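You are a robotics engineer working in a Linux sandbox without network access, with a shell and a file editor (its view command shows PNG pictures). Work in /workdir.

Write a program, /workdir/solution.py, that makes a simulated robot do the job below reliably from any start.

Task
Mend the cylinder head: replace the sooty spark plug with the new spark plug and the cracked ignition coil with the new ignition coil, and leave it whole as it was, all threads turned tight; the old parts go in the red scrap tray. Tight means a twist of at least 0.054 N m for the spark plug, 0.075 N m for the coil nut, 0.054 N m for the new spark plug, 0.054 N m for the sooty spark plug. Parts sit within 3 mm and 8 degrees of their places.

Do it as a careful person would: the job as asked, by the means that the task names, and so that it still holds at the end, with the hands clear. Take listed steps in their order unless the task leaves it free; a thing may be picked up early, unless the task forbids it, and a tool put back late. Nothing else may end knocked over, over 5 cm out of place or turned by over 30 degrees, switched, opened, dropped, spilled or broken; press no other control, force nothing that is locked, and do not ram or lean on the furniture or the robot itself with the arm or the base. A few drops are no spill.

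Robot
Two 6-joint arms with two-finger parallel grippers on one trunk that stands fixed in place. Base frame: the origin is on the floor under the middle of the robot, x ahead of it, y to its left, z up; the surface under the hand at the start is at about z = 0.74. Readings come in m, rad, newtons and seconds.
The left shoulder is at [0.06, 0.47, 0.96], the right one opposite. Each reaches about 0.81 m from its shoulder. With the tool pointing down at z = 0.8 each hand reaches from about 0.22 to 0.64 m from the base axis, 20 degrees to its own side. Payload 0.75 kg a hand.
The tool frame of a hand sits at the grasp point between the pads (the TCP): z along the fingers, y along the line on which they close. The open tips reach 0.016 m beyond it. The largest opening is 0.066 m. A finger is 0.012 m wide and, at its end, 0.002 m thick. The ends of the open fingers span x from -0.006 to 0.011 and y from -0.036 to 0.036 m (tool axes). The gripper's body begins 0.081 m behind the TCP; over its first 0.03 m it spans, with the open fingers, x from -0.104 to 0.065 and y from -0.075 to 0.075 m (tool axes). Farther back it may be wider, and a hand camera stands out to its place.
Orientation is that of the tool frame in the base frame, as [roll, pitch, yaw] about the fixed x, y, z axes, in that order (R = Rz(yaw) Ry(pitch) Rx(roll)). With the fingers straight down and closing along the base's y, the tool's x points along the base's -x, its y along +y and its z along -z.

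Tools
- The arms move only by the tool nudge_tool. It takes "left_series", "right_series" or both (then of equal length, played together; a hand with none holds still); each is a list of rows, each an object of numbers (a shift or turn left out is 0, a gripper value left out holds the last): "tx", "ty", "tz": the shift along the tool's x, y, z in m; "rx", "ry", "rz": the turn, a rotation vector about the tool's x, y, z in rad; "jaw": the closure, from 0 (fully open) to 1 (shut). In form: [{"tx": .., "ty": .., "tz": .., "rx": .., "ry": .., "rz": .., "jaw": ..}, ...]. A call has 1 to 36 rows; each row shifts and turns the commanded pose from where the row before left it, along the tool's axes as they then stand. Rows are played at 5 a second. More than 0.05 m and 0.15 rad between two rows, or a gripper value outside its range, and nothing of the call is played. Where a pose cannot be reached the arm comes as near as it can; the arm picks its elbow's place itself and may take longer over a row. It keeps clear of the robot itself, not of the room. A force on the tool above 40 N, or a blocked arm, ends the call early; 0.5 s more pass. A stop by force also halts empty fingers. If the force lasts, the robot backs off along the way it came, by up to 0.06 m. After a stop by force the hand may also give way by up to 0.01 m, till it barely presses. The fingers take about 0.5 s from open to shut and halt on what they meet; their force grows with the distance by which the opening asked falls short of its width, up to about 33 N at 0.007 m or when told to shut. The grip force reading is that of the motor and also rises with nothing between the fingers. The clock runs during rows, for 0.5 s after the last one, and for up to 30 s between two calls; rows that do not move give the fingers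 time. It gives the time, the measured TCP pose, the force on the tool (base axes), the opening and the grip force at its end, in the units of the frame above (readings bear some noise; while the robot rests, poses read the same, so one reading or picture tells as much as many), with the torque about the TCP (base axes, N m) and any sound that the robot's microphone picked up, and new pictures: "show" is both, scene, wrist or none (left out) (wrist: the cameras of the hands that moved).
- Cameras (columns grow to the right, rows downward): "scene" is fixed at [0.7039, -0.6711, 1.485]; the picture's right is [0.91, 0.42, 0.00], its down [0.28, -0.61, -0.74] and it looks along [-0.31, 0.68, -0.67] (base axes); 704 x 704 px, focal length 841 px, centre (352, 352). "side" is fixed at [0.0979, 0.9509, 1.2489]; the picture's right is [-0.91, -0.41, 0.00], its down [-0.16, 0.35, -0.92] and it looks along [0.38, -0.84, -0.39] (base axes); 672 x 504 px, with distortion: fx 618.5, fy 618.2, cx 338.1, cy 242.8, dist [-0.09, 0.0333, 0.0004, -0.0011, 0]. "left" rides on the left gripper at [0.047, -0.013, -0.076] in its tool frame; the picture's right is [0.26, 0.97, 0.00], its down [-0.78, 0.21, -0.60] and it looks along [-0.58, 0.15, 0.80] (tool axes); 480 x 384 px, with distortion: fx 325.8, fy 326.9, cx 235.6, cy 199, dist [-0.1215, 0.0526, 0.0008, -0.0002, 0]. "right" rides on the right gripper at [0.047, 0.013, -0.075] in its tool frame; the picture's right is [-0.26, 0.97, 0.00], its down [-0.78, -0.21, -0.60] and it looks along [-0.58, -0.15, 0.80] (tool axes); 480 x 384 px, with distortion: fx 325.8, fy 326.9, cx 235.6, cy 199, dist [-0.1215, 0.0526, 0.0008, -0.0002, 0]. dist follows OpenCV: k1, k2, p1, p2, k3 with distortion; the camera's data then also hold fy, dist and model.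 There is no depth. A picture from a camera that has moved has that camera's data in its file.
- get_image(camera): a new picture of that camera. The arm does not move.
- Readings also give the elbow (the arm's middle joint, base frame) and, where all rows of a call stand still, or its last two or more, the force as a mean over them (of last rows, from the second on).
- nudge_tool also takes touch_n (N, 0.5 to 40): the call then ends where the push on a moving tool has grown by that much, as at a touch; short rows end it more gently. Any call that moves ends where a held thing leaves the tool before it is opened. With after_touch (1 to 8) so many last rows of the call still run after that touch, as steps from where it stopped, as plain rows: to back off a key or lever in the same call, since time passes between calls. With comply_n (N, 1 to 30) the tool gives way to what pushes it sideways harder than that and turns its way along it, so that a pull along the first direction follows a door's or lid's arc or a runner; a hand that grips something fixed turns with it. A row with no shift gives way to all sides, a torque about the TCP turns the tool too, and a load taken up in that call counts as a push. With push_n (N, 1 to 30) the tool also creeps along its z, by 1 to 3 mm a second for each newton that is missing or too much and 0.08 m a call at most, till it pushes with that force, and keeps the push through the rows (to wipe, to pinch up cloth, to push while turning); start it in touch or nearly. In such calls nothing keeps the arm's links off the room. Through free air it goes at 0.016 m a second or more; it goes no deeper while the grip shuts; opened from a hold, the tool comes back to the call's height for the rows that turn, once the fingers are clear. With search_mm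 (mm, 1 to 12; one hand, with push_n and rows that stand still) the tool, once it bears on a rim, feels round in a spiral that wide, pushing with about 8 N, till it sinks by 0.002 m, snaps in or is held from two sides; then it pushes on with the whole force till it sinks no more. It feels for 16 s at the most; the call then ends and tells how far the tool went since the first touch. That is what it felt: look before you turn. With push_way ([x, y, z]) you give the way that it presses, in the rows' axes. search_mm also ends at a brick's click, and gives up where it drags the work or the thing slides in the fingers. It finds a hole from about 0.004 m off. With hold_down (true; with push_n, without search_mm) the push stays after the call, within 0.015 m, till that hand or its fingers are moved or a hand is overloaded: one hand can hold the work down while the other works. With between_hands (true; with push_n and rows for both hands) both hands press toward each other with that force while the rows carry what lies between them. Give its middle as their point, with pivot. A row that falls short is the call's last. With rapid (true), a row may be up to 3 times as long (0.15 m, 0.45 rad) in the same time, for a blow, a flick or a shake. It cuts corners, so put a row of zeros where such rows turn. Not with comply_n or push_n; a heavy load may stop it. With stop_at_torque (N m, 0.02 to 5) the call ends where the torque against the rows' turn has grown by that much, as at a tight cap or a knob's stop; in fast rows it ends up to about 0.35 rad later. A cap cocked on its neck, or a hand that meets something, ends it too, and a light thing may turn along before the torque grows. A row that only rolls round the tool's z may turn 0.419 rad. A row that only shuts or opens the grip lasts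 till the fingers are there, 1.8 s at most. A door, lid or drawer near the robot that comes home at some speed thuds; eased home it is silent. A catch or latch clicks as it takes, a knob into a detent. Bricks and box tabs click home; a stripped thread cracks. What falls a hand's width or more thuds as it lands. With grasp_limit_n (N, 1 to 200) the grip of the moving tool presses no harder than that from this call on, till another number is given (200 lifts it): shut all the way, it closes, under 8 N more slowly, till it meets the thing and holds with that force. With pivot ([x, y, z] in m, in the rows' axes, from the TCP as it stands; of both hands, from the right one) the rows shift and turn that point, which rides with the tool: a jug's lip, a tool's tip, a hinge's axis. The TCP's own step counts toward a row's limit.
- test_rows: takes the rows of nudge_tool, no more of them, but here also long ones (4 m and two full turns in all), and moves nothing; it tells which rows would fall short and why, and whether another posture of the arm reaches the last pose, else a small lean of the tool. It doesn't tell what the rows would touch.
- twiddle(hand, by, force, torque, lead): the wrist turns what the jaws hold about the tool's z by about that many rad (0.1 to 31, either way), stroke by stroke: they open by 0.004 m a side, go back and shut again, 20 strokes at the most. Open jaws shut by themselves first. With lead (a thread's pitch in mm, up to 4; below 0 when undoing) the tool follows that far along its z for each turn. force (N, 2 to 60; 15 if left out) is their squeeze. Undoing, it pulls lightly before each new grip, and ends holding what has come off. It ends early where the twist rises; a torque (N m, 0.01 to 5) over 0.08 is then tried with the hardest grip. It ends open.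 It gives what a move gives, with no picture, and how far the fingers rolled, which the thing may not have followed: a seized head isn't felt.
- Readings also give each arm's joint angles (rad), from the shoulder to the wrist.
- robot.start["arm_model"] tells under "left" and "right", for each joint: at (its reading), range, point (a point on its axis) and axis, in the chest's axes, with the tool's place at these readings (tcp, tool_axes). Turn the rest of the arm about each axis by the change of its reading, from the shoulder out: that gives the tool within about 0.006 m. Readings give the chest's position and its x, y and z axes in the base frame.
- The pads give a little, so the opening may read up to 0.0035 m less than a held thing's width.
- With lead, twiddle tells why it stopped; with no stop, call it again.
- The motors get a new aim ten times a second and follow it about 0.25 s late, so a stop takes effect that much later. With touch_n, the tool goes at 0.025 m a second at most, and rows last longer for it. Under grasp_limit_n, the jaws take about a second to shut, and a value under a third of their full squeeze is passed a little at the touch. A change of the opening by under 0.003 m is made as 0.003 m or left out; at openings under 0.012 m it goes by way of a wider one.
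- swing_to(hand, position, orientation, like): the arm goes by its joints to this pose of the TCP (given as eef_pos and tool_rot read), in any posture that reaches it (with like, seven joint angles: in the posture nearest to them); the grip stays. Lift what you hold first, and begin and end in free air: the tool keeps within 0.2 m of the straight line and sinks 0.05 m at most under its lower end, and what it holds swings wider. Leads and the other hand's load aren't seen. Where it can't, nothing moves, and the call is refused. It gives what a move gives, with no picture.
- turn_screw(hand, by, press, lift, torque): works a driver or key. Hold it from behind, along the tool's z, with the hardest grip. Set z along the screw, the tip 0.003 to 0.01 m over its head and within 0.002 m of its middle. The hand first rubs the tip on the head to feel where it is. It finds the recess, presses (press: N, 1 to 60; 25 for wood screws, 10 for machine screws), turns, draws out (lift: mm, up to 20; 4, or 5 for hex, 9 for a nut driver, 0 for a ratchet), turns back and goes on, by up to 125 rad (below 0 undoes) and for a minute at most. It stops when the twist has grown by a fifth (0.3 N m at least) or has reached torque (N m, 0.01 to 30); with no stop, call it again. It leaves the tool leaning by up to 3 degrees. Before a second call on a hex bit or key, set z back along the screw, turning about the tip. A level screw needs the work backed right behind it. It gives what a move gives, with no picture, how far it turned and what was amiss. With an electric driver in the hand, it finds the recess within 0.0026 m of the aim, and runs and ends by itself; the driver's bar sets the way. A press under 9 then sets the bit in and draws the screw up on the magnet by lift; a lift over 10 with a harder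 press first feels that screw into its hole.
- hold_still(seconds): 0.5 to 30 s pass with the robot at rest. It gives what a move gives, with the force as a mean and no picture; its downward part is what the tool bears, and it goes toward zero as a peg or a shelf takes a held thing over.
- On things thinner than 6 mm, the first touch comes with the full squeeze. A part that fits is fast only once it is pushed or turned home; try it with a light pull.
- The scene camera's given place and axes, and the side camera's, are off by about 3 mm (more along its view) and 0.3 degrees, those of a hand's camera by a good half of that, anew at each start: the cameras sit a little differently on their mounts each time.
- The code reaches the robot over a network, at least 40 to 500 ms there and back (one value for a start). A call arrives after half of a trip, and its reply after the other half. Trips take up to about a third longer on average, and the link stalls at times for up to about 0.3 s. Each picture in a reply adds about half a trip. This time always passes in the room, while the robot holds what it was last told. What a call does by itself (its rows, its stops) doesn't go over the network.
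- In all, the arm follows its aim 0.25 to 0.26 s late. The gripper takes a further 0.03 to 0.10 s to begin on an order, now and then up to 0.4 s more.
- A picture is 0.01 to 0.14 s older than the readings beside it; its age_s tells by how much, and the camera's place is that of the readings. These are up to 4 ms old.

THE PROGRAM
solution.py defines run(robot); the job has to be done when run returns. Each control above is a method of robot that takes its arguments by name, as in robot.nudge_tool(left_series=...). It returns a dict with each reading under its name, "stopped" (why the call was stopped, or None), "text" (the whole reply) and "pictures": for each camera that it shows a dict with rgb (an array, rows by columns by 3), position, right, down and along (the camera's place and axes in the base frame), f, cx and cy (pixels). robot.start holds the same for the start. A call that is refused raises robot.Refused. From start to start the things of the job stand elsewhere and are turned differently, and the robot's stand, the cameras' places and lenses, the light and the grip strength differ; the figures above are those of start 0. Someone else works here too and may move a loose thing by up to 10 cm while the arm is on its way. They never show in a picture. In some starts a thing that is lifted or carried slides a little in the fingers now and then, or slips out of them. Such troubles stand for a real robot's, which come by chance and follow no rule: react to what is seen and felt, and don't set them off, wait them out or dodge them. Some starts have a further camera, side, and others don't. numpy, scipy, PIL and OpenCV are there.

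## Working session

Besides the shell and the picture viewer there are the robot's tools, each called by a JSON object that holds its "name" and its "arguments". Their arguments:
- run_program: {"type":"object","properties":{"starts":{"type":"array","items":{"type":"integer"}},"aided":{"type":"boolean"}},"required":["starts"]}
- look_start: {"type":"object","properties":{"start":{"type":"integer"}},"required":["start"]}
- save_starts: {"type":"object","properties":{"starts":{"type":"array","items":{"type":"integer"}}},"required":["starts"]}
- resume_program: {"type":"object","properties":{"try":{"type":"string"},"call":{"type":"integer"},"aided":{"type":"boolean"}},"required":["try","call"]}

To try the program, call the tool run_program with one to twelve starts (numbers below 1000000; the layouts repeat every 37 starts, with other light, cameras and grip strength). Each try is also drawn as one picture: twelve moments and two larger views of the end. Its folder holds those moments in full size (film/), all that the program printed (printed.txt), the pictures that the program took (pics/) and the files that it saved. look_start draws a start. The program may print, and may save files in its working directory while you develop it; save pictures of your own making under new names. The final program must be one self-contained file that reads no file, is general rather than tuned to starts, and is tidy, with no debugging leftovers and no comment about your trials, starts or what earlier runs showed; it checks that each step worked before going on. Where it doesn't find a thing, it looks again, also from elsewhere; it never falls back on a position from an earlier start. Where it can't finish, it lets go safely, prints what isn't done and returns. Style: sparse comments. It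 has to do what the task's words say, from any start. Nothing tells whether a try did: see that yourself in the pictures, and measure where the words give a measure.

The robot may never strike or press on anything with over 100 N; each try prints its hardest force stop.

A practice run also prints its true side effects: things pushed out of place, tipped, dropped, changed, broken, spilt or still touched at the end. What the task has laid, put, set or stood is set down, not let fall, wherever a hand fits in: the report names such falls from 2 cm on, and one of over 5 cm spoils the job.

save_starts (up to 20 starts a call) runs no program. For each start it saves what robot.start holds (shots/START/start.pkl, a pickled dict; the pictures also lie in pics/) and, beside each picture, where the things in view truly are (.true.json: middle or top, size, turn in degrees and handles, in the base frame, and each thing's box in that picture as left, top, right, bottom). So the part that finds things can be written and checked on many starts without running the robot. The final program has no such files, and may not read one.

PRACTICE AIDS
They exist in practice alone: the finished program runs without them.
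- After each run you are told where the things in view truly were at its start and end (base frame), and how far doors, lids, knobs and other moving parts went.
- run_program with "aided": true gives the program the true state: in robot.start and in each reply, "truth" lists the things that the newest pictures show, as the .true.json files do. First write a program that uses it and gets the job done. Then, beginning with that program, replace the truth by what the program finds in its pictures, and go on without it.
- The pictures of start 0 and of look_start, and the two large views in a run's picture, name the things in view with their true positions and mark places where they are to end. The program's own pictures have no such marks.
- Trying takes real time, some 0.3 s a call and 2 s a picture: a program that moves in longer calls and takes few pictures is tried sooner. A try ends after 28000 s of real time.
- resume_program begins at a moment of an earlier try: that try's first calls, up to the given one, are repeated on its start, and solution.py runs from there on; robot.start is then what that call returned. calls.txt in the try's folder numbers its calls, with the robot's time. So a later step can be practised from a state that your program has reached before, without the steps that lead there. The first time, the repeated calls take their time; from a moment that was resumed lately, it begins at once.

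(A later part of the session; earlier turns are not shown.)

```bash
cd /workdir; cat src/b_models.py src/c_arm.py
```

```text
def ring(x, y, z, radius, sides=20, phase=0):
    angle = phase * DEG + np.arange(sides) * 2 * np.pi / sides
    return np.c_[x + radius * np.cos(angle), y + radius * np.sin(angle), np.full(sides, z)]


def lathe(x, y, profile, sides=20, phase=0):
    return np.vstack([ring(x, y, z, radius, sides, phase) for z, radius in profile])


def rod(x, y, z0, z1, radius, sides=20, phase=0):
    return lathe(x, y, [(z0, radius), (z1, radius)], sides, phase)


def box(x0, x1, y0, y1, z0, z1):
    return np.array(list(itertools.product((x0, x1), (y0, y1), (z0, z1))), float)


def slab(x0, x1, y0, y1, z0, z1, radius, fillet=0):
    """A box with round upright corners and a fillet round its top."""
    levels = [(z0, 0), (z1 - fillet, 0)]
    if fillet:
        levels += [(z1 - 0.5 * fillet, 0.134 * fillet), (z1 - 0.134 * fillet, 0.5 * fillet), (z1, 0.98 * fillet)]
    corners = [(x1 - radius, y1 - radius), (x0 + radius, y1 - radius), (x0 + radius, y0 + radius), (x1 - radius, y0 + radius)]
    return np.vstack([ring(x, y, z, radius - inset, 12, 90 * k)[:4] for z, inset in levels for k, (x, y) in enumerate(corners)])


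def placed(solids, pose):
    return [(apply(pose, points * MM) / MM, colour, weight) for points, colour, weight in solids]


# The work frame has its origin on the bench under the faulty plug, x towards the valve cover and y along the head.
ALLOY, BRASS, BLACK, BROWN = (175, 175, 172), (190, 165, 80), (45, 45, 48), (160, 90, 55)
EAR_ANGLE = np.arctan2(-22, -31)
EAR = np.array([38, 0, -23]) * MM
PLUG_SEAT = frame((0, 0, 58 * MM))
COIL_SEAT = frame((0, 0, 164 * MM), EAR_ANGLE * Z)
NUT_SEAT = COIL_SEAT @ frame(EAR)
STUD_TOP = 148 * MM
PLUG_IN_BLOCK = frame((0, 36.3 * MM, 5 * MM))
COIL_IN_BLOCK = frame((0, -28 * MM, 72 * MM), EAR_ANGLE * Z)
BLOCK_HALF, TRAY_HALF = np.array([30, 65]) * MM, np.array([75, 100]) * MM
TRAY_FLOOR, TRAY_RIM = 4 * MM, 30 * MM


def coil_solids(new=True, bare=False):
    """Origin in the middle of the top, the ear along x."""
    colour = BLACK if new else BROWN
    solids = [(slab(-17.7, 17.7, -15.1, 15.1, -27.3, 0, 3, 3), colour, 1),
              (np.vstack([rod(38, 0, -27, -23, 10), box(16, 17, -10, 10, -27, -23)]), colour, 1),
              (slab(-31.2, -16, -9.6, 9.6, -18, -7.6, 1.5), (85, 88, 97), 1),
              (lathe(0, 0, [(-66.3, 11.2), (-27, 10)]), (30, 28, 28) if new else (55, 40, 30), 1)]
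    return solids + [(rod(38, 0, -24, -22.8, 7.1), (170, 170, 175), 1)] * bare


def nut_solids():
    """Origin in the middle of the flange's underside."""
    return [(rod(0, 0, 0, 1.2, 8.3), BRASS, 1), (rod(0, 0, 1, 9.8, 6.8), BRASS, 0.3), (rod(0, 0, 5, 9.85, 4.5), (70, 58, 25), 1)]


def plug_solids(new=True):
    """Origin at the tip."""
    steel, china = ((150, 148, 145), (225, 225, 225)) if new else ((95, 60, 30), (90, 80, 65))
    return [(rod(0, 0, 2, 12, 5, 16), steel, 0.5), (rod(0, 0, 12, 31, 7.4, 16), steel, 0.5),
            (rod(0, 0, 30, 62, 5.2, 16), china, 1), (rod(0, 0, 60, 71.8, 2.8, 12), (170, 170, 175), 0.3)]


def head_solids():
    """The head with the two sound cylinders fitted and the faulty one bare."""
    solids = [(slab(-48.6, 95, -52.7, 216.7, 46, 68.2, 7.8), ALLOY, 0.5),
              (slab(-46, 92, -50, 214, 5, 60, 4), ALLOY, 0),
              (box(-51.2, 96.8, -59.5, 223.5, 0, 9.2), ALLOY, 0.3),
              (slab(28.7, 91, -52.1, 216.1, 68, 72.7, 2.2), BLACK, 1),
              (slab(39, 85.4, -43.4, 207.4, 72, 113.5, 7.8, 7.8), BLACK, 0.7),
              (rod(63.6, 180.9, 113, 120.2, 20.1), (235, 150, 20), 0.3)]
    for y in (-23.2, 187.2):
        solids += [(box(x, x + 30, y - 17.9, y + 17.9, 0, 3.5), (55, 85, 140), 1) for x in (-80.1, 94)]
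        solids += [(rod(-67.8, y, 3, 8.3, 5.3), (190, 190, 200), 0.2)]
    for y in (-41, 41, 123, 205):
        solids += [(rod(4.5, y, 68, 74.1, 7.6, 6, 28), (105, 107, 120), 0.4), (rod(33.8, y, 72, 77.6, 4.2, 6), (130, 115, 55), 0.7)]
    for y in (0, 82, 164):
        shift = frame((0, y * MM, 0))
        px, py, _ = apply(shift, NUT_SEAT[:3, 3]) / MM
        solids += [(lathe(px, py, [(68.2, 12), (74.3, 7.7)]), (160, 160, 157), 1),
                   (lathe(px, py, [(68, 7.7), (137, 8)]), ALLOY, 1),
                   (rod(px, py, 137, STUD_TOP / MM, 3, 12), (170, 172, 180), 0),
                   (slab(-13.8, 13.8, -19.2, 19.2, 0, 1, 10.4)[:, ::-1] + (-48.8, y, 33.2), (35, 35, 35), 0.7)]
        if y:
            solids += placed(coil_solids(), shift @ COIL_SEAT) + placed(nut_solids(), shift @ NUT_SEAT)
            solids += [(rod(0, y, 68, 100, 7.4), (150, 150, 155), 0)]
    return solids


def block_solids():
    return [(slab(-30.2, 30.2, -65.4, 65.4, 0, 28, 4.3, 0.8), (200, 155, 95), 1),
            (rod(0, 36.3, 20, 28.1, 9), (70, 45, 20), 0.5), (rod(0, -28, 20, 28.1, 12.6), (70, 45, 20), 0.3)]


def finger_solids(gap):
    """Both fingers in the tool frame."""
    tip = np.array([(8.9, -0.1, 15.6), (-1.4, -0.1, 15.6), (8.4, 2.2, 15.6), (-1.4, 2.2, 15.6)])
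    root = np.array([(24.6, 5.5, -40), (-21.4, 5.5, -40), (19.5, 26.4, -40), (-21.4, 26.4, -40)])
    parts = [(np.vstack([tip, root]), 1), (np.vstack([root, 1.25 * root - 0.25 * tip]), 0),
             (rod(16.6, -53.2, 7.3, 25.1, 12.4)[:, [0, 2, 1]], 0.3), (box(-25, 22, 7.3, 25.1, -85, -54), 0)]
    return [((points + (0, gap / MM / 2, 0)) * (1, side, 1), (25, 25, 25), weight) for side in (-1, 1) for points, weight in parts]


class Trouble(Exception):
    """A step that could not be done."""


def downward(at, yaw=0.0, lean=(0, 0, 0)):
    """Tool pose with the fingers down and the hand camera towards the robot at yaw 0, then leant by a rotation vector."""
    return frame(at, (frame(turn=lean) @ frame(turn=yaw * Z))[:3, :3] @ np.diag([-1.0, 1, -1]))


def between(a, b, share):
    step = frame(turn=share * rotvec(inv(a) @ b))
    return frame(a[:3, 3] + share * (b[:3, 3] - a[:3, 3]), (a @ step)[:3, :3])


def raised(pose, height):
    return frame(height * Z) @ pose


def outside(points, low, high):
    """Distance of points from a box, below zero inside it."""
    beyond = np.maximum(np.array(low) - points, points - np.array(high))
    return length(beyond.clip(0)) + beyond.max(-1).clip(max=0)


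def heading(pose):
    return np.arctan2(pose[1, 0], pose[0, 0])


class Arm:
    """One arm. Its poses are true ones in the work frame, from the readings and what its camera has shown."""

    PLAY = np.array([1.5, 10, 6, 2, 2.5, 2.5]) * 1e-3
    STRAY = spread(0.4, 0.12)
    OPEN = 0.066

    def __init__(self, robot, side):
        self.robot, self.side = robot, side
        start = robot.start
        model = start["arm_model"][side]
        self.joints = [k for k, (low, high) in enumerate(model["range"]) if high > low]
        chest = frame(start["chest position"], np.transpose(start["chest axes"]))
        self.zero, self.limits = (np.array(model[key])[self.joints] for key in ("at", "range"))
        self.pivots = apply(chest, model["point"])[self.joints]
        self.axes = unit(np.array(model["axis"])[self.joints] @ chest[:3, :3].T)
        self.home = chest @ frame(model["tcp"], Rotation.from_matrix(np.transpose(model["tool_axes"])).as_matrix())
        self.lead = np.zeros(6)
        self.held = None
        self.read(start)
        self.base = np.eye(4)
        self.nominal_mount = inv(self.reading) @ View(start["pictures"][side]).pose
        # Errors of the joints' zeros, the base in the work frame, the camera's mount and the pose of the moment.
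        self.errors = np.zeros(24)
        self.cov = block_diag(np.diag(np.array([25, 8, 8, 50, 25, 45]) ** 2 * 1e-6),
                              spread((20, 20, 5), (0.3, 0.3, 4)), spread(2, 0.25), self.STRAY)

    def forward(self, q):
        pose, axes, pivots = np.eye(4), [], []
        for turn, axis, pivot in zip(Rotation.from_rotvec(self.axes * (q - self.zero)[:, None]).as_matrix(), self.axes, self.pivots):
            axes.append(pose[:3, :3] @ axis)
            pivots.append(apply(pose, pivot))
            pose = pose @ frame(pivot - turn @ pivot, turn)
        pose = pose @ self.home
        return pose, np.vstack([np.cross(axes, pose[:3, 3] - pivots).T, np.transpose(axes)])

    def inverse(self, goal, q):
        scale = np.array([1, 1, 1, 0.2, 0.2, 0.2])
        for _ in range(60):
            pose, jacobian = self.forward(q)
            miss = scale * np.r_[goal[:3, 3] - pose[:3, 3], rotvec(goal @ inv(pose))]
            if length(miss) < 2e-6:
                return q
            jacobian = jacobian * scale[:, None]
            step = np.linalg.solve(jacobian.T @ jacobian + 1e-5 * np.eye(6), jacobian.T @ miss)
            q = np.clip(q + step * min(1, 0.3 / np.abs(step).max()), *self.limits.T)
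        return None

    def read(self, reply):
        self.reply = reply
        self.reading = frame(reply[self.side + "_eef_pos"], Rotation.from_euler("xyz", reply[self.side + "_tool_rot"]).as_matrix())
        q = np.array(reply[self.side + "_joint angles"])[self.joints]
        exact = self.inverse(self.reading, q)
        self.q = q if exact is None else exact
        self.gap = reply[self.side + "_finger_gap"]

    def pose_at(self, q, errors):
        return frame(errors[6:9], errors[9:12]) @ self.base @ self.forward(q + errors[:6])[0] @ frame(errors[18:21], errors[21:])

    def mount_at(self, errors):
        return frame(errors[12:15], errors[15:18]) @ self.nominal_mount

    @property
    def pose(self):
        return self.pose_at(self.q, self.errors)

    @property
    def camera(self):
        return self.pose @ self.mount_at(self.errors)

    def solve(self, goal, q=None):
        """Joint readings that put the tool at a pose, or None where it is out of easy reach."""
        e = self.errors
        q = self.inverse(inv(frame(e[6:9], e[9:12]) @ self.base) @ goal @ inv(frame(e[18:21], e[21:])), (self.q if q is None else q) + e[:6])
        if q is None:
            return None
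        q = q - e[:6]
        room = np.array([0.05, 0.05, 0.2, 0.05, 0.05, 0.05])
        return q if ((q > self.limits[:, 0] + room) & (q < self.limits[:, 1] - room)).all() else None

    def learn(self, pose_of, view, shape, others=(), least=0.45, **options):
        """Fit a shape whose pose in the camera's frame depends on the errors, and refine them by it."""
        prior = pose_of(self.errors)
        slope = np.array([twist(inv(prior) @ pose_of(self.errors + 1e-6 * e)) for e in np.eye(24)]).T / 1e-6
        cov = slope @ self.cov @ slope.T + spread(0.05, 0.02)
        fit = Fit(view, shape, prior, cov, others, **options)
        if fit.quality >= least:
            gain = self.cov @ slope.T @ np.linalg.inv(cov)
            for _ in range(3):
                self.errors = self.errors + gain @ twist(inv(pose_of(self.errors)) @ fit.pose)
            self.cov = self.cov - gain @ (cov - fit.cov) @ gain.T
        return fit

    def call(self, control, **arguments):
        before, q = self.reading, self.q
        self.read(getattr(self.robot, control)(**arguments))
        moved = twist(inv(before) @ self.reading)
        fade = np.r_[np.ones(18), np.full(6, 0.93 * np.exp(-(length(moved[:3]) + 0.1 * length(moved[3:])) / 0.06))]
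        self.errors = self.errors * fade
        self.cov = self.cov * np.outer(fade, fade)
        self.cov[18:, 18:] += (1 - fade[-1] ** 2) * self.STRAY
        return self.q - q

    def act(self, control, **arguments):
        """A call after which the commanded pose isn't known."""
        moved = self.call(control, **arguments)
        self.lead = self.PLAY * np.tanh(moved / 0.005) * 0.5
        return self.reply

    def nudge(self, rows, **options):
        return self.act("nudge_tool", **{self.side + "_series": rows}, **options)

    def opening(self, gap):
        return {"jaw": float(np.clip(1 - gap / self.OPEN, 0, 1))}

    def jaw(self, gap, **options):
        self.lead = self.lead - self.call("nudge_tool", **{self.side + "_series": [self.opening(gap)]}, **options)

    @staticmethod
    def roll(angle, pace=0.41):
        count = int(np.ceil(abs(angle) / pace))
        return [{"rz": float(angle / count)}] * count

    def spin(self, rows, **options):
        """Rows that only roll the hand and work the jaws, which leave the other joints' commands as they are."""
        self.lead = (self.lead - self.call("nudge_tool", **{self.side + "_series": rows}, **options)) * [1, 1, 1, 1, 1, 0]
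        if self.reply["stopped"]:
            self.lead = np.zeros(6)
        return not self.reply["stopped"]

    def path(self, goals, pace, swing):
        """Joint angles for each row through these poses, on straight lines or by the joints, slowing at both ends."""
        path, pose = [self.q], self.pose
        for goal in goals:
            change = twist(inv(pose) @ goal)
            count = int(np.ceil(max(length(change[:3]) / pace, length(change[3:5]) / 0.09, abs(change[5]) / 0.1, 1e-6)))
            first, last = path[-1], self.solve(goal, path[-1]) if swing else path[-1]
            for k in range(1, count + 1):
                if last is None:
                    return None
                share = k / count - 0.04 * np.sin(2 * np.pi * k / count)
                path.append(first + share * (last - first) if swing else self.solve(between(pose, goal, share), path[-1]))
                if path[-1] is None:
                    return None
            pose = goal
        return path

    def move(self, *goals, pace=0.03, rest=1, gap=None, swing=False, **options):
        """Go through these poses, leading each joint by the play that its friction gives. False if stopped early."""
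        path = self.path(goals, pace, swing)
        if path is None:
            raise Trouble("a pose is out of reach")
        while len(path) > 1:
            part, path = path[:31], path[30:]
            aims = [self.q + self.lead]
            lead = self.lead
            for a, b in zip(part, part[1:]):
                share = np.clip(np.abs(b - a) / 0.0015, 0, 1) ** 2
                lead = lead + share * (self.PLAY * np.sign(b - a) - lead)
                aims.append(b + lead)
            poses = [self.forward(q)[0] for q in aims]
            steps = [twist(inv(a) @ b) for a, b in zip(poses, poses[1:])]
            rows = [dict(zip(("tx", "ty", "tz", "rx", "ry", "rz"), step.tolist())) for step in steps]
            rapid = any(length(step[:3]) > 0.049 or length(step[3:]) > 0.149 for step in steps)
            if gap is not None:
                rows[0].update(self.opening(gap))
            last = len(path) <= 1
            moved = self.call("nudge_tool", **{self.side + "_series": rows + [{}] * (rest * last)}, rapid=bool(rapid),
                              **(options if last else {k: v for k, v in options.items() if k != "show"}))
            if self.reply["stopped"] or "out of reach" in self.reply["text"]:
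                self.lead = np.zeros(6)
                return False
            trust = 0.6 * np.clip(np.abs(moved) / 0.005, 0, 1) * last
            self.lead = trust * lead + (1 - trust) * (aims[-1] - self.q)
        return True

    def miss(self, goal):
        """How far the tool is from a pose, in mm, with a degree counted as one."""
        change = twist(inv(goal) @ self.pose)
        return max(length(change[:3]) / MM, length(change[3:]) / DEG)

    def settle(self, goal, within=0.6, tries=4, **options):
        for _ in range(tries):
            if self.miss(goal) < within:
                break
            if not self.move(goal, **options):
                return False
        return True

    def view(self):
        if self.side not in self.reply.get("pictures", {}):
            self.reply = dict(self.reply, pictures=self.robot.get_image(camera=self.side)["pictures"])
        view = View(self.reply["pictures"][self.side])
        view.up = self.camera[2, :3]
        return view

    def fingers(self):
        return Shape(finger_solids(self.gap)), inv(self.mount_at(self.errors))

    def in_hand(self):
        things = [self.fingers()]
        if self.held:
            things.append((self.held.shape, things[0][1] @ self.held.pose))
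        return things

    def on_plane(self, view, pixels, height):
        camera = self.camera
        rays = view.ray(pixels) @ camera[:3, :3].T
        return camera[:3, 3] + rays * ((height - camera[2, 3]) / np.minimum(rays[..., 2], -0.05))[..., None]

    def see(self, shape, pose, cov, **options):
        """Fit a thing near a pose in the work frame."""
        camera = self.camera
        fit = Fit(self.view(), shape, inv(camera) @ pose, cov, self.in_hand(), **options)
        fit.pose = camera @ fit.pose
        return fit

    def see_held(self, cov):
        """Fit the held part, given the covariance of its slip in the tool frame."""
        part, (fingers, hand) = self.held, self.fingers()
        grip = inv(part.pose) @ frame(0.012 * Z)
        lever = np.block([[grip[:3, :3], np.cross(grip[:3, 3], grip[:3, :3].T).T], [np.zeros((3, 3)), grip[:3, :3]]])
        fit = Fit(self.view(), part.shape, hand @ part.pose, lever @ cov @ lever.T, [(fingers, hand)], reach=8)
        if fit.quality > 0.45:
            part.pose = inv(hand) @ fit.pose
        return fit

    def footprint(self, mask, dark, half, height):
        """The likeliest pose of an oblong of one colour on the bench, and the share of it that shows."""
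        cell, view, camera = 0.003, self.view(), self.camera
        xs, ys = (camera[k, 3] + np.arange(-150, 151) * cell for k in (0, 1))
        points = apply(inv(camera), np.stack([*np.meshgrid(xs, ys), np.full((301, 301), height)], -1))
        pixels = np.where(points[..., 2:] > 0.7 * length(points)[..., None], view.pixel(points), -9).astype(np.float32)
        votes = cv2.remap(np.where(mask, 1, np.where(dark, 0, -1)).astype(np.float32), pixels[..., 0], pixels[..., 1], cv2.INTER_LINEAR)
        reach = int(length(half) / cell) + 6
        grid = np.stack(np.meshgrid(*[np.arange(-reach, reach + 1) * cell] * 2), -1)
        best, share = None, -1
        for yaw in np.arange(-90, 90, 5) * DEG:
            beyond = outside(grid @ frame(turn=yaw * Z)[:2, :2], -half, half)
            kernel = np.where(beyond < 0, 1, np.where(beyond < 5 * cell, -1, 0)).astype(np.float32)
            score = cv2.filter2D(votes, -1, kernel, borderType=cv2.BORDER_CONSTANT) / (kernel > 0).sum()
            row, column = np.unravel_index(score.argmax(), score.shape)
            if score.max() > share:
                best, share = frame((xs[column], ys[row], 0), yaw * Z), score.max()
        return best, share

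    def go(self, *goals, **options):
        if not self.move(*goals, **options):
            raise Trouble("the arm was stopped on its way: %s" % self.reply["stopped"])

    def travel(self, goal, **options):
        """Go to a pose over everything on the bench."""
        pose = self.pose
        hang = 0.016 if self.held is None else apply(self.held.pose, self.held.shape.points)[:, 2].max()
        line = np.linspace(pose[:2, 3], goal[:2, 3], 20)
        height = hang + (0.178 if outside(line, (-0.05, -0.05), (0.095, 0.22)).min() < 0.085 else 0.09)
        self.go(*[raised(p, height - p[2, 3]) for p in (pose, goal) if p[2, 3] < height - 0.003], goal, **options)

    def take(self, part, width=None):
        """Shut the fingers on a part; True where something of its width is between them."""
        self.jaw(0)
        if not -0.003 < self.gap - (width or part.width) < 0.005:
            return False
        pose = inv(self.pose) @ part.pose
        self.held, part.pose, part.place, self.width = part, pose, "hand", self.gap
        return True

    def release(self, place, gap):
        part, self.held = self.held, None
        part.pose, part.place = self.pose @ part.pose, place
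        self.jaw(gap)

    def holding(self):
        return self.gap > self.width - 0.003

    def calibrate(self):
        """Find how the camera sits on the hand from the fingers' outline at several openings."""
        good = 0
        for gap in (self.OPEN, 0.024, 0.045, self.OPEN):
            self.jaw(gap, show="wrist")
            fit = self.learn(lambda e: inv(self.mount_at(e)), self.view(), self.fingers()[0], least=0.7, reach=5 if good else 20)
            good += fit.quality >= 0.7
        return good >= 2
```

```bash
cd /workdir; cat src/d_task.py; cat dev/x.py; cat dev/harness.py; cat dev/mk.sh dev/dr.sh
```

```text
class Part:
    """A loose part. Its pose is in the work frame, or in the tool's while it is held."""

    def __init__(self, name, solids, grip, width, pose=None):
        self.name, self.solids, self.shape = name, solids, Shape(solids)
        self.grip, self.width, self.pose = grip, width, pose
        self.place = "block" if pose is None else "head"


class Job:
    def __init__(self, robot):
        self.right, self.left = Arm(robot, "right"), Arm(robot, "left")
        nut_grip, coil_grip, plug_grip = (downward(np.array(at) * MM, np.pi) for at in ((0, 0, 19), (-3, 0, -6), (0, 0, 65)))
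        self.nut = Part("coil nut", nut_solids(), nut_grip, 13 * MM, NUT_SEAT)
        self.old_coil = Part("cracked ignition coil", coil_solids(False), coil_grip, 30 * MM, COIL_SEAT)
        self.old_plug = Part("sooty spark plug", plug_solids(False), plug_grip, 10.4 * MM, PLUG_SEAT)
        self.new_coil = Part("new ignition coil", coil_solids(bare=True), coil_grip, 30 * MM)
        self.new_plug = Part("new spark plug", plug_solids(), plug_grip, 10.4 * MM)
        self.parts = [self.nut, self.old_coil, self.old_plug, self.new_plug, self.new_coil]
        self.base = self.block = self.tray = None

    def head(self):
        return Shape(head_solids() + [solid for part in self.parts if part.place == "head" for solid in placed(part.solids, part.pose)])

    def spares(self):
        homes = ((self.new_plug, PLUG_IN_BLOCK), (self.new_coil, COIL_IN_BLOCK))
        return Shape(block_solids() + [solid for part, home in homes if part.place == "block" for solid in placed(part.solids, home)])

    def from_base(self, *point):
        return apply(self.base, point)

    def see_head(self, arm=None, **options):
        arm = arm or self.right
        return arm.learn(lambda e: inv(arm.pose_at(arm.q, e) @ arm.mount_at(e)), arm.view(), self.head(), arm.in_hand(), **options)

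    def find_head(self):
        arm = self.right
        self.left.go(downward((0.3, 0.46, 1.08), -0.3), pace=0.04)
        arm.go(downward((0.36, -0.42, 1.05)), pace=0.04)
        arm.calibrate()
        for x, y in ((0.34, -0.14), (0.38, -0.22), (0.3, -0.05), (0.42, -0.3)):
            arm.go(downward((x, y, 1.05)), pace=0.04, rest=2, show="wrist")
            view = arm.view()
            hue, saturation, _ = hues(view)
            best = None
            for patch in blobs((hue > 9) & (hue < 27) & (saturation > 0.45), 150)[:4]:
                spot = arm.on_plane(view, patch.mean(0), 0.895)
                for yaw in np.array([0, -15, 15, -30, 30]) * DEG:
                    pose = inv(arm.camera) @ frame(spot - 0.155 * Z, yaw * Z)
                    fit = Fit(view, self.head(), pose, spread((20, 20, 10), (4, 4, 8)), arm.in_hand(), search=20, reach=12)
                    if fit.count > 300 and (best is None or fit.quality > best.quality):
                        best = fit
                    if best and best.quality > 0.6:
                        break
            if best and best.quality > 0.55:
                found = arm.camera @ best.pose
                top = apply(found, 0.15 * Z)
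                arm.base = inv(frame(top - 0.15 * Z, rotvec(found) * Z))
                self.see_head(start=best.pose, reach=3)
                return
        raise Trouble("the cylinder head was not found")

    def survey_head(self):
        arm = self.right
        for at, yaw in (((-0.05, 0.02, 0.24), -40), ((-0.03, -0.03, 0.21), 85), ((-0.04, -0.01, 0.2), 30)):
            arm.go(downward(at, yaw * DEG), rest=2, show="wrist")
            self.see_head(search=16)
        turn = frame(turn=(heading(arm.base) + arm.errors[11] + arm.errors[0]) * Z)
        self.base = frame(arm.pose[:3, 3] - apply(turn, arm.reading[:3, 3])) @ turn

    def ready_left(self):
        """Tie the left arm to the work frame by views of the head."""
        arm = self.left
        arm.calibrate()
        arm.base = self.base
        good = 0
        for x, y, yaw in ((0.33, 0.2, -60), (0.3, 0.12, -20), (0.36, 0.12, -95), (0.3, 0.15, -50)):
            arm.go(downward(self.from_base(x, y, 1.02), yaw * DEG), pace=0.04, rest=2, show="wrist")
            good += self.see_head(arm, search=16 if good else 40, reach=5 if good else 12, least=0.55).quality >= 0.55
            if good == 2:
                return
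        raise Trouble("the left camera did not find the head")

    def see_block(self):
        """Look for the block in the present view; True where it was found."""
        arm = self.right
        if self.block is not None:
            fit = arm.see(self.spares(), self.block, spread((4, 4, 3), (0.6, 0.6, 3)), reach=10)
            if fit.quality > 0.55 and fit.count > 100:
                self.block = fit.pose
                return True
        hue, saturation, value = hues(arm.view())
        wood = (hue > 22) & (hue < 45) & (saturation > 0.3)
        pose, share = arm.footprint(wood, value < 0.4, BLOCK_HALF + 0.002, 0.02)
        if share < 0.3:
            return False
        fits = [arm.see(self.spares(), pose @ frame(turn=yaw * Z), spread((10, 10, 4), (0.7, 0.7, 6)), search=12, reach=10) for yaw in (0, np.pi)]
        fit = max(fits, key=lambda fit: fit.quality)
        if fit.quality > 0.5:
            self.block = fit.pose
        return fit.quality > 0.5

    def find_block(self):
        for x, y, yaw in ((0.27, -0.3, 0), (0.3, -0.42, 0), (0.3, -0.2, 0), (0.4, -0.35, 0)):
            self.right.travel(downward(self.from_base(x, y, 1.04), yaw), pace=0.04, gap=Arm.OPEN, rest=2, show="wrist")
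            if self.see_block():
                return
        raise Trouble("the spares block was not found")

    def see_tray(self, least):
        hue, saturation, value = hues(self.left.view())
        red = (np.abs(hue + 2) < 14) & (saturation > 0.25)
        pose, share = self.left.footprint(red, value < 0.4, TRAY_HALF, TRAY_RIM)
        if share > least:
            self.tray = pose
        return share > least

    def find_tray(self):
        for x, y, yaw in ((0.3, 0.33, -50), (0.27, 0.3, 0), (0.36, 0.4, -80), (0.28, 0.18, 0)):
            self.left.go(downward(self.from_base(x, y, 1.04), yaw * DEG), pace=0.04, rest=2, show="wrist")
            if self.see_tray(0.5):
                return
        raise Trouble("the scrap tray was not found")

    def reach_for(self, grip, gap, look, hover=0.022):
        """Bring the open fingers round a part, steered by what the camera shows on the way down."""
        arm = self.right
        arm.travel(raised(grip(), hover), gap=gap, rest=2, show="wrist")
        look()
        arm.settle(raised(grip(), hover), within=1.5, tries=2)
        arm.go(grip(), pace=0.01)
        arm.settle(grip(), within=0.8, tries=2)

    def strokes(self, part, angle, count=1, first=1.0, **options):
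        """Turn a part by rolling the open hand back, gripping and rolling on. It ends gripping; False where it was stopped."""
        arm = self.right
        loose, turn = arm.opening(part.width + 0.007), [arm.opening(0)] + arm.roll(angle)
        return arm.spin(arm.roll(-first * angle) + turn + ([loose] + arm.roll(-angle) + turn) * (count - 1), **options)

    def lifts(self, height):
        """Pull lightly at what the fingers grip; True where it comes along."""
        arm = self.right
        start = arm.pose
        arm.move(raised(start, height), pace=0.005, rest=2)
        if arm.pose[2, 3] - start[2, 3] > 0.6 * height:
            return True
        arm.go(start)
        return False

    def undo_nut(self):
        arm, nut, sweep = self.right, self.nut, 90 * DEG

        def grip(turns=0, yaw=0):
            return raised(NUT_SEAT, min(turns * 1.25, 7) * MM) @ frame(turn=yaw * Z) @ nut.grip

        self.reach_for(grip, 0.022, self.see_head)
        for batch in range(1, 25):
            if not self.strokes(nut, -sweep, 3, 0.5 if batch == 1 else 1):
                raise Trouble("the nut could not be turned")
            turns = 3 * batch * sweep / (2 * np.pi)
            if turns >= 5.9:
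                nut.pose = raised(NUT_SEAT, 7 * MM)
                arm.take(nut)
                if self.lifts(0.01):
                    return
                arm.release("head", 0.02)
            arm.go(grip(turns, sweep / 2), gap=0.02, rest=0)
        raise Trouble("the nut did not come off")

    def park_nut(self):
        arm = self.right
        spots = np.array(list(itertools.product(np.arange(-0.12, 0.07, 0.02), np.arange(-0.34, -0.14, 0.02), [0])))
        room = np.minimum(outside(apply(inv(self.block), spots)[:, :2], -BLOCK_HALF, BLOCK_HALF), spots[:, 0] - self.from_base(0.22, 0, 0)[0])
        spot = spots[np.argmax(np.minimum(room, 0.08) - 0.1 * length(spots))]
        goal = frame(spot, np.pi * Z) @ self.nut.grip
        arm.travel(raised(goal, 0.015))
        arm.move(raised(goal, -0.006), pace=0.004, touch_n=4)
        arm.release("bench", 0.035)
        arm.go(raised(arm.pose, 0.04), rest=2, show="wrist")

    def pull_coil(self):
        arm, coil = self.right, self.old_coil
        self.reach_for(lambda: COIL_SEAT @ coil.grip, 0.046, self.see_head, hover=0.03)
        if not arm.take(coil):
            raise Trouble("the fingers missed the coil")
        start = arm.pose
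        arm.move(raised(start, 0.02), pace=0.004, rest=2)
        arm.go(raised(start, 0.05), pace=0.008, rest=2, show="wrist")

    def plug_yaw(self):
        """The hand's yaw over the plug at which the wrist is in the middle of its range."""
        return self.right.solve(downward((0, 0, 0.125)), self.right.q * [1, 1, 1, 1, 1, 0])[5]

    def undo_plug(self):
        arm, plug, sweep = self.right, self.old_plug, 300 * DEG
        middle = self.plug_yaw()

        def grip(turns=0, yaw=0):
            return raised(PLUG_SEAT, turns * MM) @ frame(turn=(middle + yaw - np.pi) * Z) @ plug.grip

        arm.travel(downward((-0.02, -0.01, 0.2), 0.3), gap=0.04, rest=2, show="wrist")
        self.see_head()
        self.reach_for(grip, 0.02, self.see_head, hover=0.026)
        for stroke in range(1, 30):
            if not self.strokes(plug, -sweep, 1, 0.5 if stroke == 1 else 1):
                raise Trouble("the plug could not be turned")
            turns = stroke * sweep / (2 * np.pi)
            if turns >= 3:
                plug.pose = raised(PLUG_SEAT, turns * MM)
                arm.take(plug)
                if self.lifts(0.008):
                    arm.go(raised(arm.pose, 0.025), pace=0.01)
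                    arm.go(raised(arm.pose, 0.03))
                    arm.spin(arm.roll(sweep / 2), show="wrist")
                    return
                arm.release("head", 0.018)
            arm.go(grip(turns, sweep / 2), gap=0.018, rest=0)
        raise Trouble("the plug did not come out")

    def hand_over(self):
        """Pass the right hand's part to the left one, which takes it crosswise."""
        right, left, part = self.right, self.left, self.right.held
        at, width = ((0, 0, -0.045), 0.021) if part is self.old_coil else ((0, 0, 0.027), 0.014)
        short = 0.004 if part is self.old_coil else 0.007
        meeting = self.from_base(0.3, 0, 0.97)
        offer = downward(meeting, 0, 45 * DEG * X) @ frame(-apply(part.pose, at))
        right.travel(downward((min(offer[0, 3], -0.06), 0, 0.25)))
        right.go(offer, rest=2, show="wrist")
        right.see_held(spread((2, 0.5, 3), (0.5, 5, 2)))

        def grip(pose):
            return downward(apply(pose, at), -90 * DEG, -45 * DEG * X) @ frame(-short * Z)

        pose = right.pose @ part.pose
        left.go(grip(pose) @ frame(-0.08 * Z), grip(pose) @ frame(-0.035 * Z), gap=Arm.OPEN, rest=2, show="wrist")
        both = Shape(part.solids + placed(finger_solids(right.gap), inv(part.pose)))
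        fit = left.see(both, pose, spread(4, 1.5), search=20, reach=8)
        if fit.quality > 0.5:
            pose = fit.pose
        left.go(grip(pose), pace=0.012)
        left.settle(grip(pose), within=2, tries=2)
        in_right, part.pose = part.pose, pose
        if not left.take(part, width):
            part.pose = in_right
            raise Trouble("the left hand missed the " + part.name)
        right.held = None
        right.jaw(part.width + 0.016)
        right.go(right.pose @ frame(-0.05 * Z), pace=0.02)
        right.go(downward((min(offer[0, 3], -0.06), -0.03, 0.25)), gap=Arm.OPEN)

    def discard(self):
        arm, part = self.left, self.left.held
        side = 1 if part is self.old_coil else -1
        yaw = -50 * DEG
        arm.go(downward(apply(self.tray, (0, 0, 0.22)) + (-0.04, 0.05, 0), yaw), rest=2, show="wrist")
        self.see_tray(0.25)
        body = apply(part.pose, part.shape.points)
        goal = downward(apply(self.tray, (0, side * 0.035, 0)), yaw) @ frame(-(body.min(0) + body.max(0)) / 2 * [1, 1, 0])
        goal = raised(goal, TRAY_FLOOR + max(body[:, 2].max(), 0.016))
        arm.go(raised(goal, 0.05), raised(goal, 0.012))
        arm.move(raised(goal, -0.006), pace=0.004, touch_n=4)
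        arm.release("tray", arm.width + 0.02)
        arm.go(raised(arm.pose, 0.05), downward(apply(self.tray, (0, 0, 0.26)) + (-0.04, 0.05, 0), yaw), rest=2, show="wrist")

    def fetch_spare(self, part, home):
        arm = self.right

        def grip():
            pose = self.block @ home
            part.pose = frame(pose[:3, 3], np.pi * Z) if part is self.new_plug else pose
            return part.pose @ part.grip

        arm.travel(raised(grip(), 0.07), gap=Arm.OPEN, pace=0.04, rest=2, show="wrist")
        if not self.see_block():
            self.find_block()
        self.reach_for(grip, part.width + 0.024, self.see_block, hover=0.028)
        if not arm.take(part):
            raise Trouble("the fingers missed the " + part.name)
        arm.go(raised(arm.pose, 0.04), pace=0.008, rest=2, show="wrist")
def abuse(job):
    arm=job.right;nut=job.nut
    g=lambda yaw=0: NUT_SEAT@frame(turn=yaw*Z)@nut.grip
    job.reach_for(lambda:g(25*DEG),0.022,job.see_head)
    arm.jaw(0)
    for i in range(6): arm.spin([{'rz':-0.03},{},{}])
    for i in range(14): arm.spin([{'rz':0.04},{},{}])
    for i in range(3):
        arm.go(g(25*DEG),gap=0.021);arm.jaw(0);arm.spin(arm.roll(1.0),stop_at_torque=0.12 if i==0 else 2)
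    arm.go(g(0),gap=0.021)
    arm.go(raised(arm.pose,.04))
    job.find_block()
    job.fetch_spare(job.new_plug,PLUG_IN_BLOCK);arm.see_held(spread((2,.5,2),(.5,4,.1)))
    arm.go(raised(arm.pose,-.039),pace=.008);arm.release('block',.03);arm.go(raised(arm.pose,.06))
    job.fetch_spare(job.new_coil,COIL_IN_BLOCK);arm.see_held(spread((2,.5,2),(.5,4,1)))
    arm.go(raised(arm.pose,-.039),pace=.008);arm.release('block',.05);arm.go(raised(arm.pose,.06))
    p=downward(apply(job.block,(0,.09,.025)),0);arm.travel(p,gap=0);arm.move(downward(apply(job.block,(0,.055,.025)),0),pace=.005,touch_n=15);arm.move(p)
    arm.go(raised(arm.pose,.1),rest=2,show='wrist');job.see_block()
    L=job.left;job.ready_left();job.find_tray()
    p=downward(apply(job.tray,(0,0.06,.03)),0);L.travel(p,gap=0);L.move(downward(apply(job.tray,(0,.115,.03)),0),pace=.005,touch_n=15);L.move(p)
    L.go(raised(p,.2),gap=.066,rest=2,show='wrist');job.see_tray(.3)
def screw_plug(job):
    arm=job.right;plug=job.new_plug
    arm.see_held(spread((2,.5,2),(.5,4,.1)))
    mid=job.plug_yaw()
    def goal(z,yaw=0): return frame((0,0,z),(mid+yaw-np.pi)*Z)@inv(plug.pose)
    arm.travel(goal(.085),rest=2,show='wrist');job.see_head();arm.see_held(spread((1,.5,1),(.5,2,.1)))
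    T('in hand',mm(plug.pose),tilt(plug.pose))
    arm.go(goal(.073));arm.settle(goal(.073));job.see_head();arm.settle(goal(.073))
    checkpoint(job,'plugover')
    arm.move(goal(.06),pace=.002,touch_n=5,rest=2,show='wrist');T('plug at',mm(arm.pose@plug.pose));job.see_head()
    sweep=300*DEG
    arm.spin(arm.roll(-sweep/2));arm.move(raised(arm.pose,-.003));arm.spin(arm.roll(sweep));T('plug at',mm(arm.pose@plug.pose))
    if job.lifts(.008): raise Trouble('not engaged')
    z=arm.pose[2,3];arm.release('head',.018)
    for i in range(16):
        arm.go(downward((0,0,z-.00083*i),mid-sweep/2),gap=.018,rest=0)
        if not job.strokes(plug,sweep,stop_at_torque=.12): break
    arm.jaw(.018);arm.go(raised(arm.pose,.05));arm.spin(arm.roll(-arm.q[5]));plug.pose=PLUG_SEAT
def push_coil(job):
    arm=job.right;coil=job.new_coil
    arm.see_held(spread((2,.5,2),(.5,4,1)))
    def goal(z): return raised(COIL_SEAT,z)@inv(coil.pose)
    arm.travel(goal(.042),rest=2,show='wrist');job.see_head();arm.see_held(spread((1,.5,1),(.5,2,1)))
    T('in hand',mm(coil.pose),tilt(coil.pose))
    arm.settle(goal(.038));job.see_head();arm.settle(goal(.038))
    checkpoint(job,'coilover')
    arm.move(goal(.016),pace=.004,touch_n=8,rest=2,show='wrist');job.see_head();arm.settle(goal(.014),touch_n=8)
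    for z in (.008,.002,-.004,-.01):
        arm.move(goal(z),pace=.003,rest=2);T('coil at',mm(arm.pose@coil.pose))
    arm.move(goal(0));arm.release('head',.046);coil.pose=COIL_SEAT;arm.go(raised(arm.pose,.04),rest=2,show='wrist');job.see_head()
def run(robot):
    job=begin(robot);arm=job.right
    try:
        job.find_head()
        blk=[t for t in robot.start['truth'] if t['name']=='spares block']
        if blk and abs(blk[0]['centre'][0]-.382)<.002 and abs(blk[0]['centre'][1]+.346)<.002:
            job.survey_head();return abuse(job)
        job.survey_head();job.find_block();job.ready_left();job.find_tray()
        checkpoint(job,'a');job.undo_nut();arm.see_held(spread((2,.5,2),(.5,4,.1)));checkpoint(job,'b');job.park_nut()
        checkpoint(job,'c');job.pull_coil();checkpoint(job,'d');job.hand_over();job.discard()
        checkpoint(job,'e');job.undo_plug();checkpoint(job,'f');job.hand_over();job.discard()
        checkpoint(job,'g');arm.go(downward((-.02,-.01,.17),.3),rest=2,show='wrist');job.see_head();arm.go(downward((0,0,.17),-.6),rest=2,show='wrist');job.see_head()
        job.fetch_spare(job.new_plug,PLUG_IN_BLOCK);screw_plug(job)
        checkpoint(job,'h');job.fetch_spare(job.new_coil,COIL_IN_BLOCK);push_coil(job);checkpoint(job,'i')
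    finally: end()

import pickle as _pk, os as _os, time as _tm, traceback as _tb, sys as _sys
np.set_printoptions(precision=1, suppress=True, linewidth=200)
_LOG=[]; _N=[0]; _F=open('trace.txt','a'); _PIC=[]; _O=[None]; _LAST={}
def T(*a): print(*a,file=_F,flush=True)
def mm(T_): return np.r_[T_[:3,3]/MM]
def tilt(T_): return np.array([T_[0,2],T_[1,2]])/DEG
def _truth(r):
    out=[]
    if _O[0] is None: return out
    for t in r.get('truth',[]):
        if 'centre' not in t or t['name'] in('spark plug','ignition coil'): continue
        c=(np.array(t['centre'])-_O[0])/MM
        if t['name']=='coil nut' and abs(c[2]-146)<2 and min(abs(c[1]-60),abs(c[1]-142))<2: continue
        k=''.join(w[0] for w in t['name'].split()).upper();v=f"{c[0]:.0f},{c[1]:.0f},{c[2]:.0f} y{t['yaw']:.0f} t{t['tilt']}"
        if _LAST.get(k)!=v: out.append(f'{k}<{v}>')
        _LAST[k]=v
    return out
class Spy:
    def __init__(s,robot): s._r=robot; s.start=robot.start; s.Refused=robot.Refused
    def __getattr__(s,n):
        def f(**k):
            _N[0]+=1
            r=getattr(s._r,n)(**k); _LOG.append((_N[0],n,k,r))
            extra=[l for l in r['text'].split('\n') if l and not l.startswith(('time_s','left_','right_','chest','right joints','left joints','stops so','taken'))]
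            sd='left' if 'left_series' in k or 'left' in k.values() else 'right'
            fr=_sys._getframe();who=[]
            while fr:
                if isinstance(fr.f_locals.get('self'),Job): who.append(fr.f_code.co_name)
                fr=fr.f_back
            kk=' '.join(f'{len(b)}r' if 'series' in a else f'{a[:5]}={b}' for a,b in k.items() if b is not False and a not in('show','hand','camera'))
            if 'time_s' in r: T(f"#{_N[0]} {r['time_s']:.0f}s {sd[0].upper()} {who[0] if who else ''} {n[:2] if n!='nudge_tool' else ''} {kk} g{r[sd+'_finger_gap']*1e3:.1f} F{np.round(r[sd+'_wrist_force']).astype(int)} T{r[sd+'_ft_torque'][2]}",*extra,*_truth(r))
            else: T(f'#{_N[0]} pic',*_truth(r))
            return r
        return f
def _overlay(view,fit):
    k=2;im=(255*(cv2.resize(view.rgb[...,::-1],None,fx=k,fy=k,interpolation=cv2.INTER_CUBIC)/255.)**0.7).astype(np.uint8)
    key=view.rgb[::40,::40].tobytes()
    if _PIC and _PIC[0]==key: im=_PIC[1]
    o=fit.outline;off,st,_=o.match(fit.pose,1.5)
    for u,a,s in zip(o.project(fit.pose)[0],off,st):
        cv2.circle(im,tuple(np.round(((u+0.5)*k-0.5)*16).astype(int)),14,(0,255,0) if s>0.3 and abs(a)<0.9 else (0,0,255),-1,cv2.LINE_AA,4)
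    _PIC[:]=[key,im];_os.makedirs('ov',exist_ok=True);cv2.imwrite(f'ov/{_N[0]:03d}.jpg',im)
_fi=Fit.__init__
def _fit(s,view,shape,prior,cov,*a,**k):
    _fi(s,view,shape,prior,cov,*a,**k)
    if s.count:
        if s.quality>0.3 or not k.get('search'): _overlay(view,s)
        T(f'    fit{len(shape.planes)} n{s.count} q{s.quality:.2f} d',twist(inv(prior)@s.pose)/([MM]*3+[DEG]*3))
Fit.__init__=_fit
_mv=Arm.move
def _move(s,*g,**k):
    ok=_mv(s,*g,**k);T('    at',mm(s.pose),'miss',mm(s.pose)-mm(g[-1]),f'{length(rotvec(s.pose@inv(g[-1])))/DEG:.1f}');return ok
Arm.move=_move
_fp=Arm.footprint
def _foot(s,*a):
    p,sh=_fp(s,*a);T('    footprint',mm(p),f'{heading(p)/DEG:.0f} {sh:.2f}');return p,sh
Arm.footprint=_foot
class _P(_pk.Pickler):
    def persistent_id(s,o): return 'robot' if isinstance(o,Spy) else o.__name__ if isinstance(o,type) and globals().get(o.__name__) is o and o.__name__ in('Job','Arm','Part','Shape') else None
def checkpoint(job,name):
    _P(open(f'ck_{name}.pkl','wb')).dump((_N[0],_O[0],job));T('CHECKPOINT',name,_N[0])
def begin(robot,ck=None):
    robot=Spy(robot)
    if ck is None:
        h=[t for t in robot.start.get('truth',[]) if t['name']=='cylinder head']
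        _O[0]=np.array(h[0]['centre'])-[.022,.082,.074] if h else None
        T(*_truth(robot.start))
        return Job(robot)
    class U(_pk.Unpickler):
        def persistent_load(s,i): return robot if i=='robot' else globals()[i]
    _N[0],_O[0],job=U(open('/workdir/runs/'+ck,'rb')).load()
    return job
def end():
    if _sys.exc_info()[0]: T(_tb.format_exc())
    _pk.dump(_LOG,open('log.pkl','wb'))
#!/bin/sh
cd /workdir; cat src/a_vision.py src/b_models.py src/c_arm.py src/d_task.py dev/harness.py $1 > solution.py; python3 -m py_compile solution.py
#!/bin/sh
cd /workdir; for s in "$@"; do echo "== $s" $(python3 dev/dry.py $s 2>/tmp/dry_err); grep -A1 'solution.py' /tmp/dry_err | grep -v "^--\|File" | head -4 | cut -c1-170; tail -1 /tmp/dry_err; grep -B2 Traceback /tmp/dry/trace.txt | cut -c1-150; done
```

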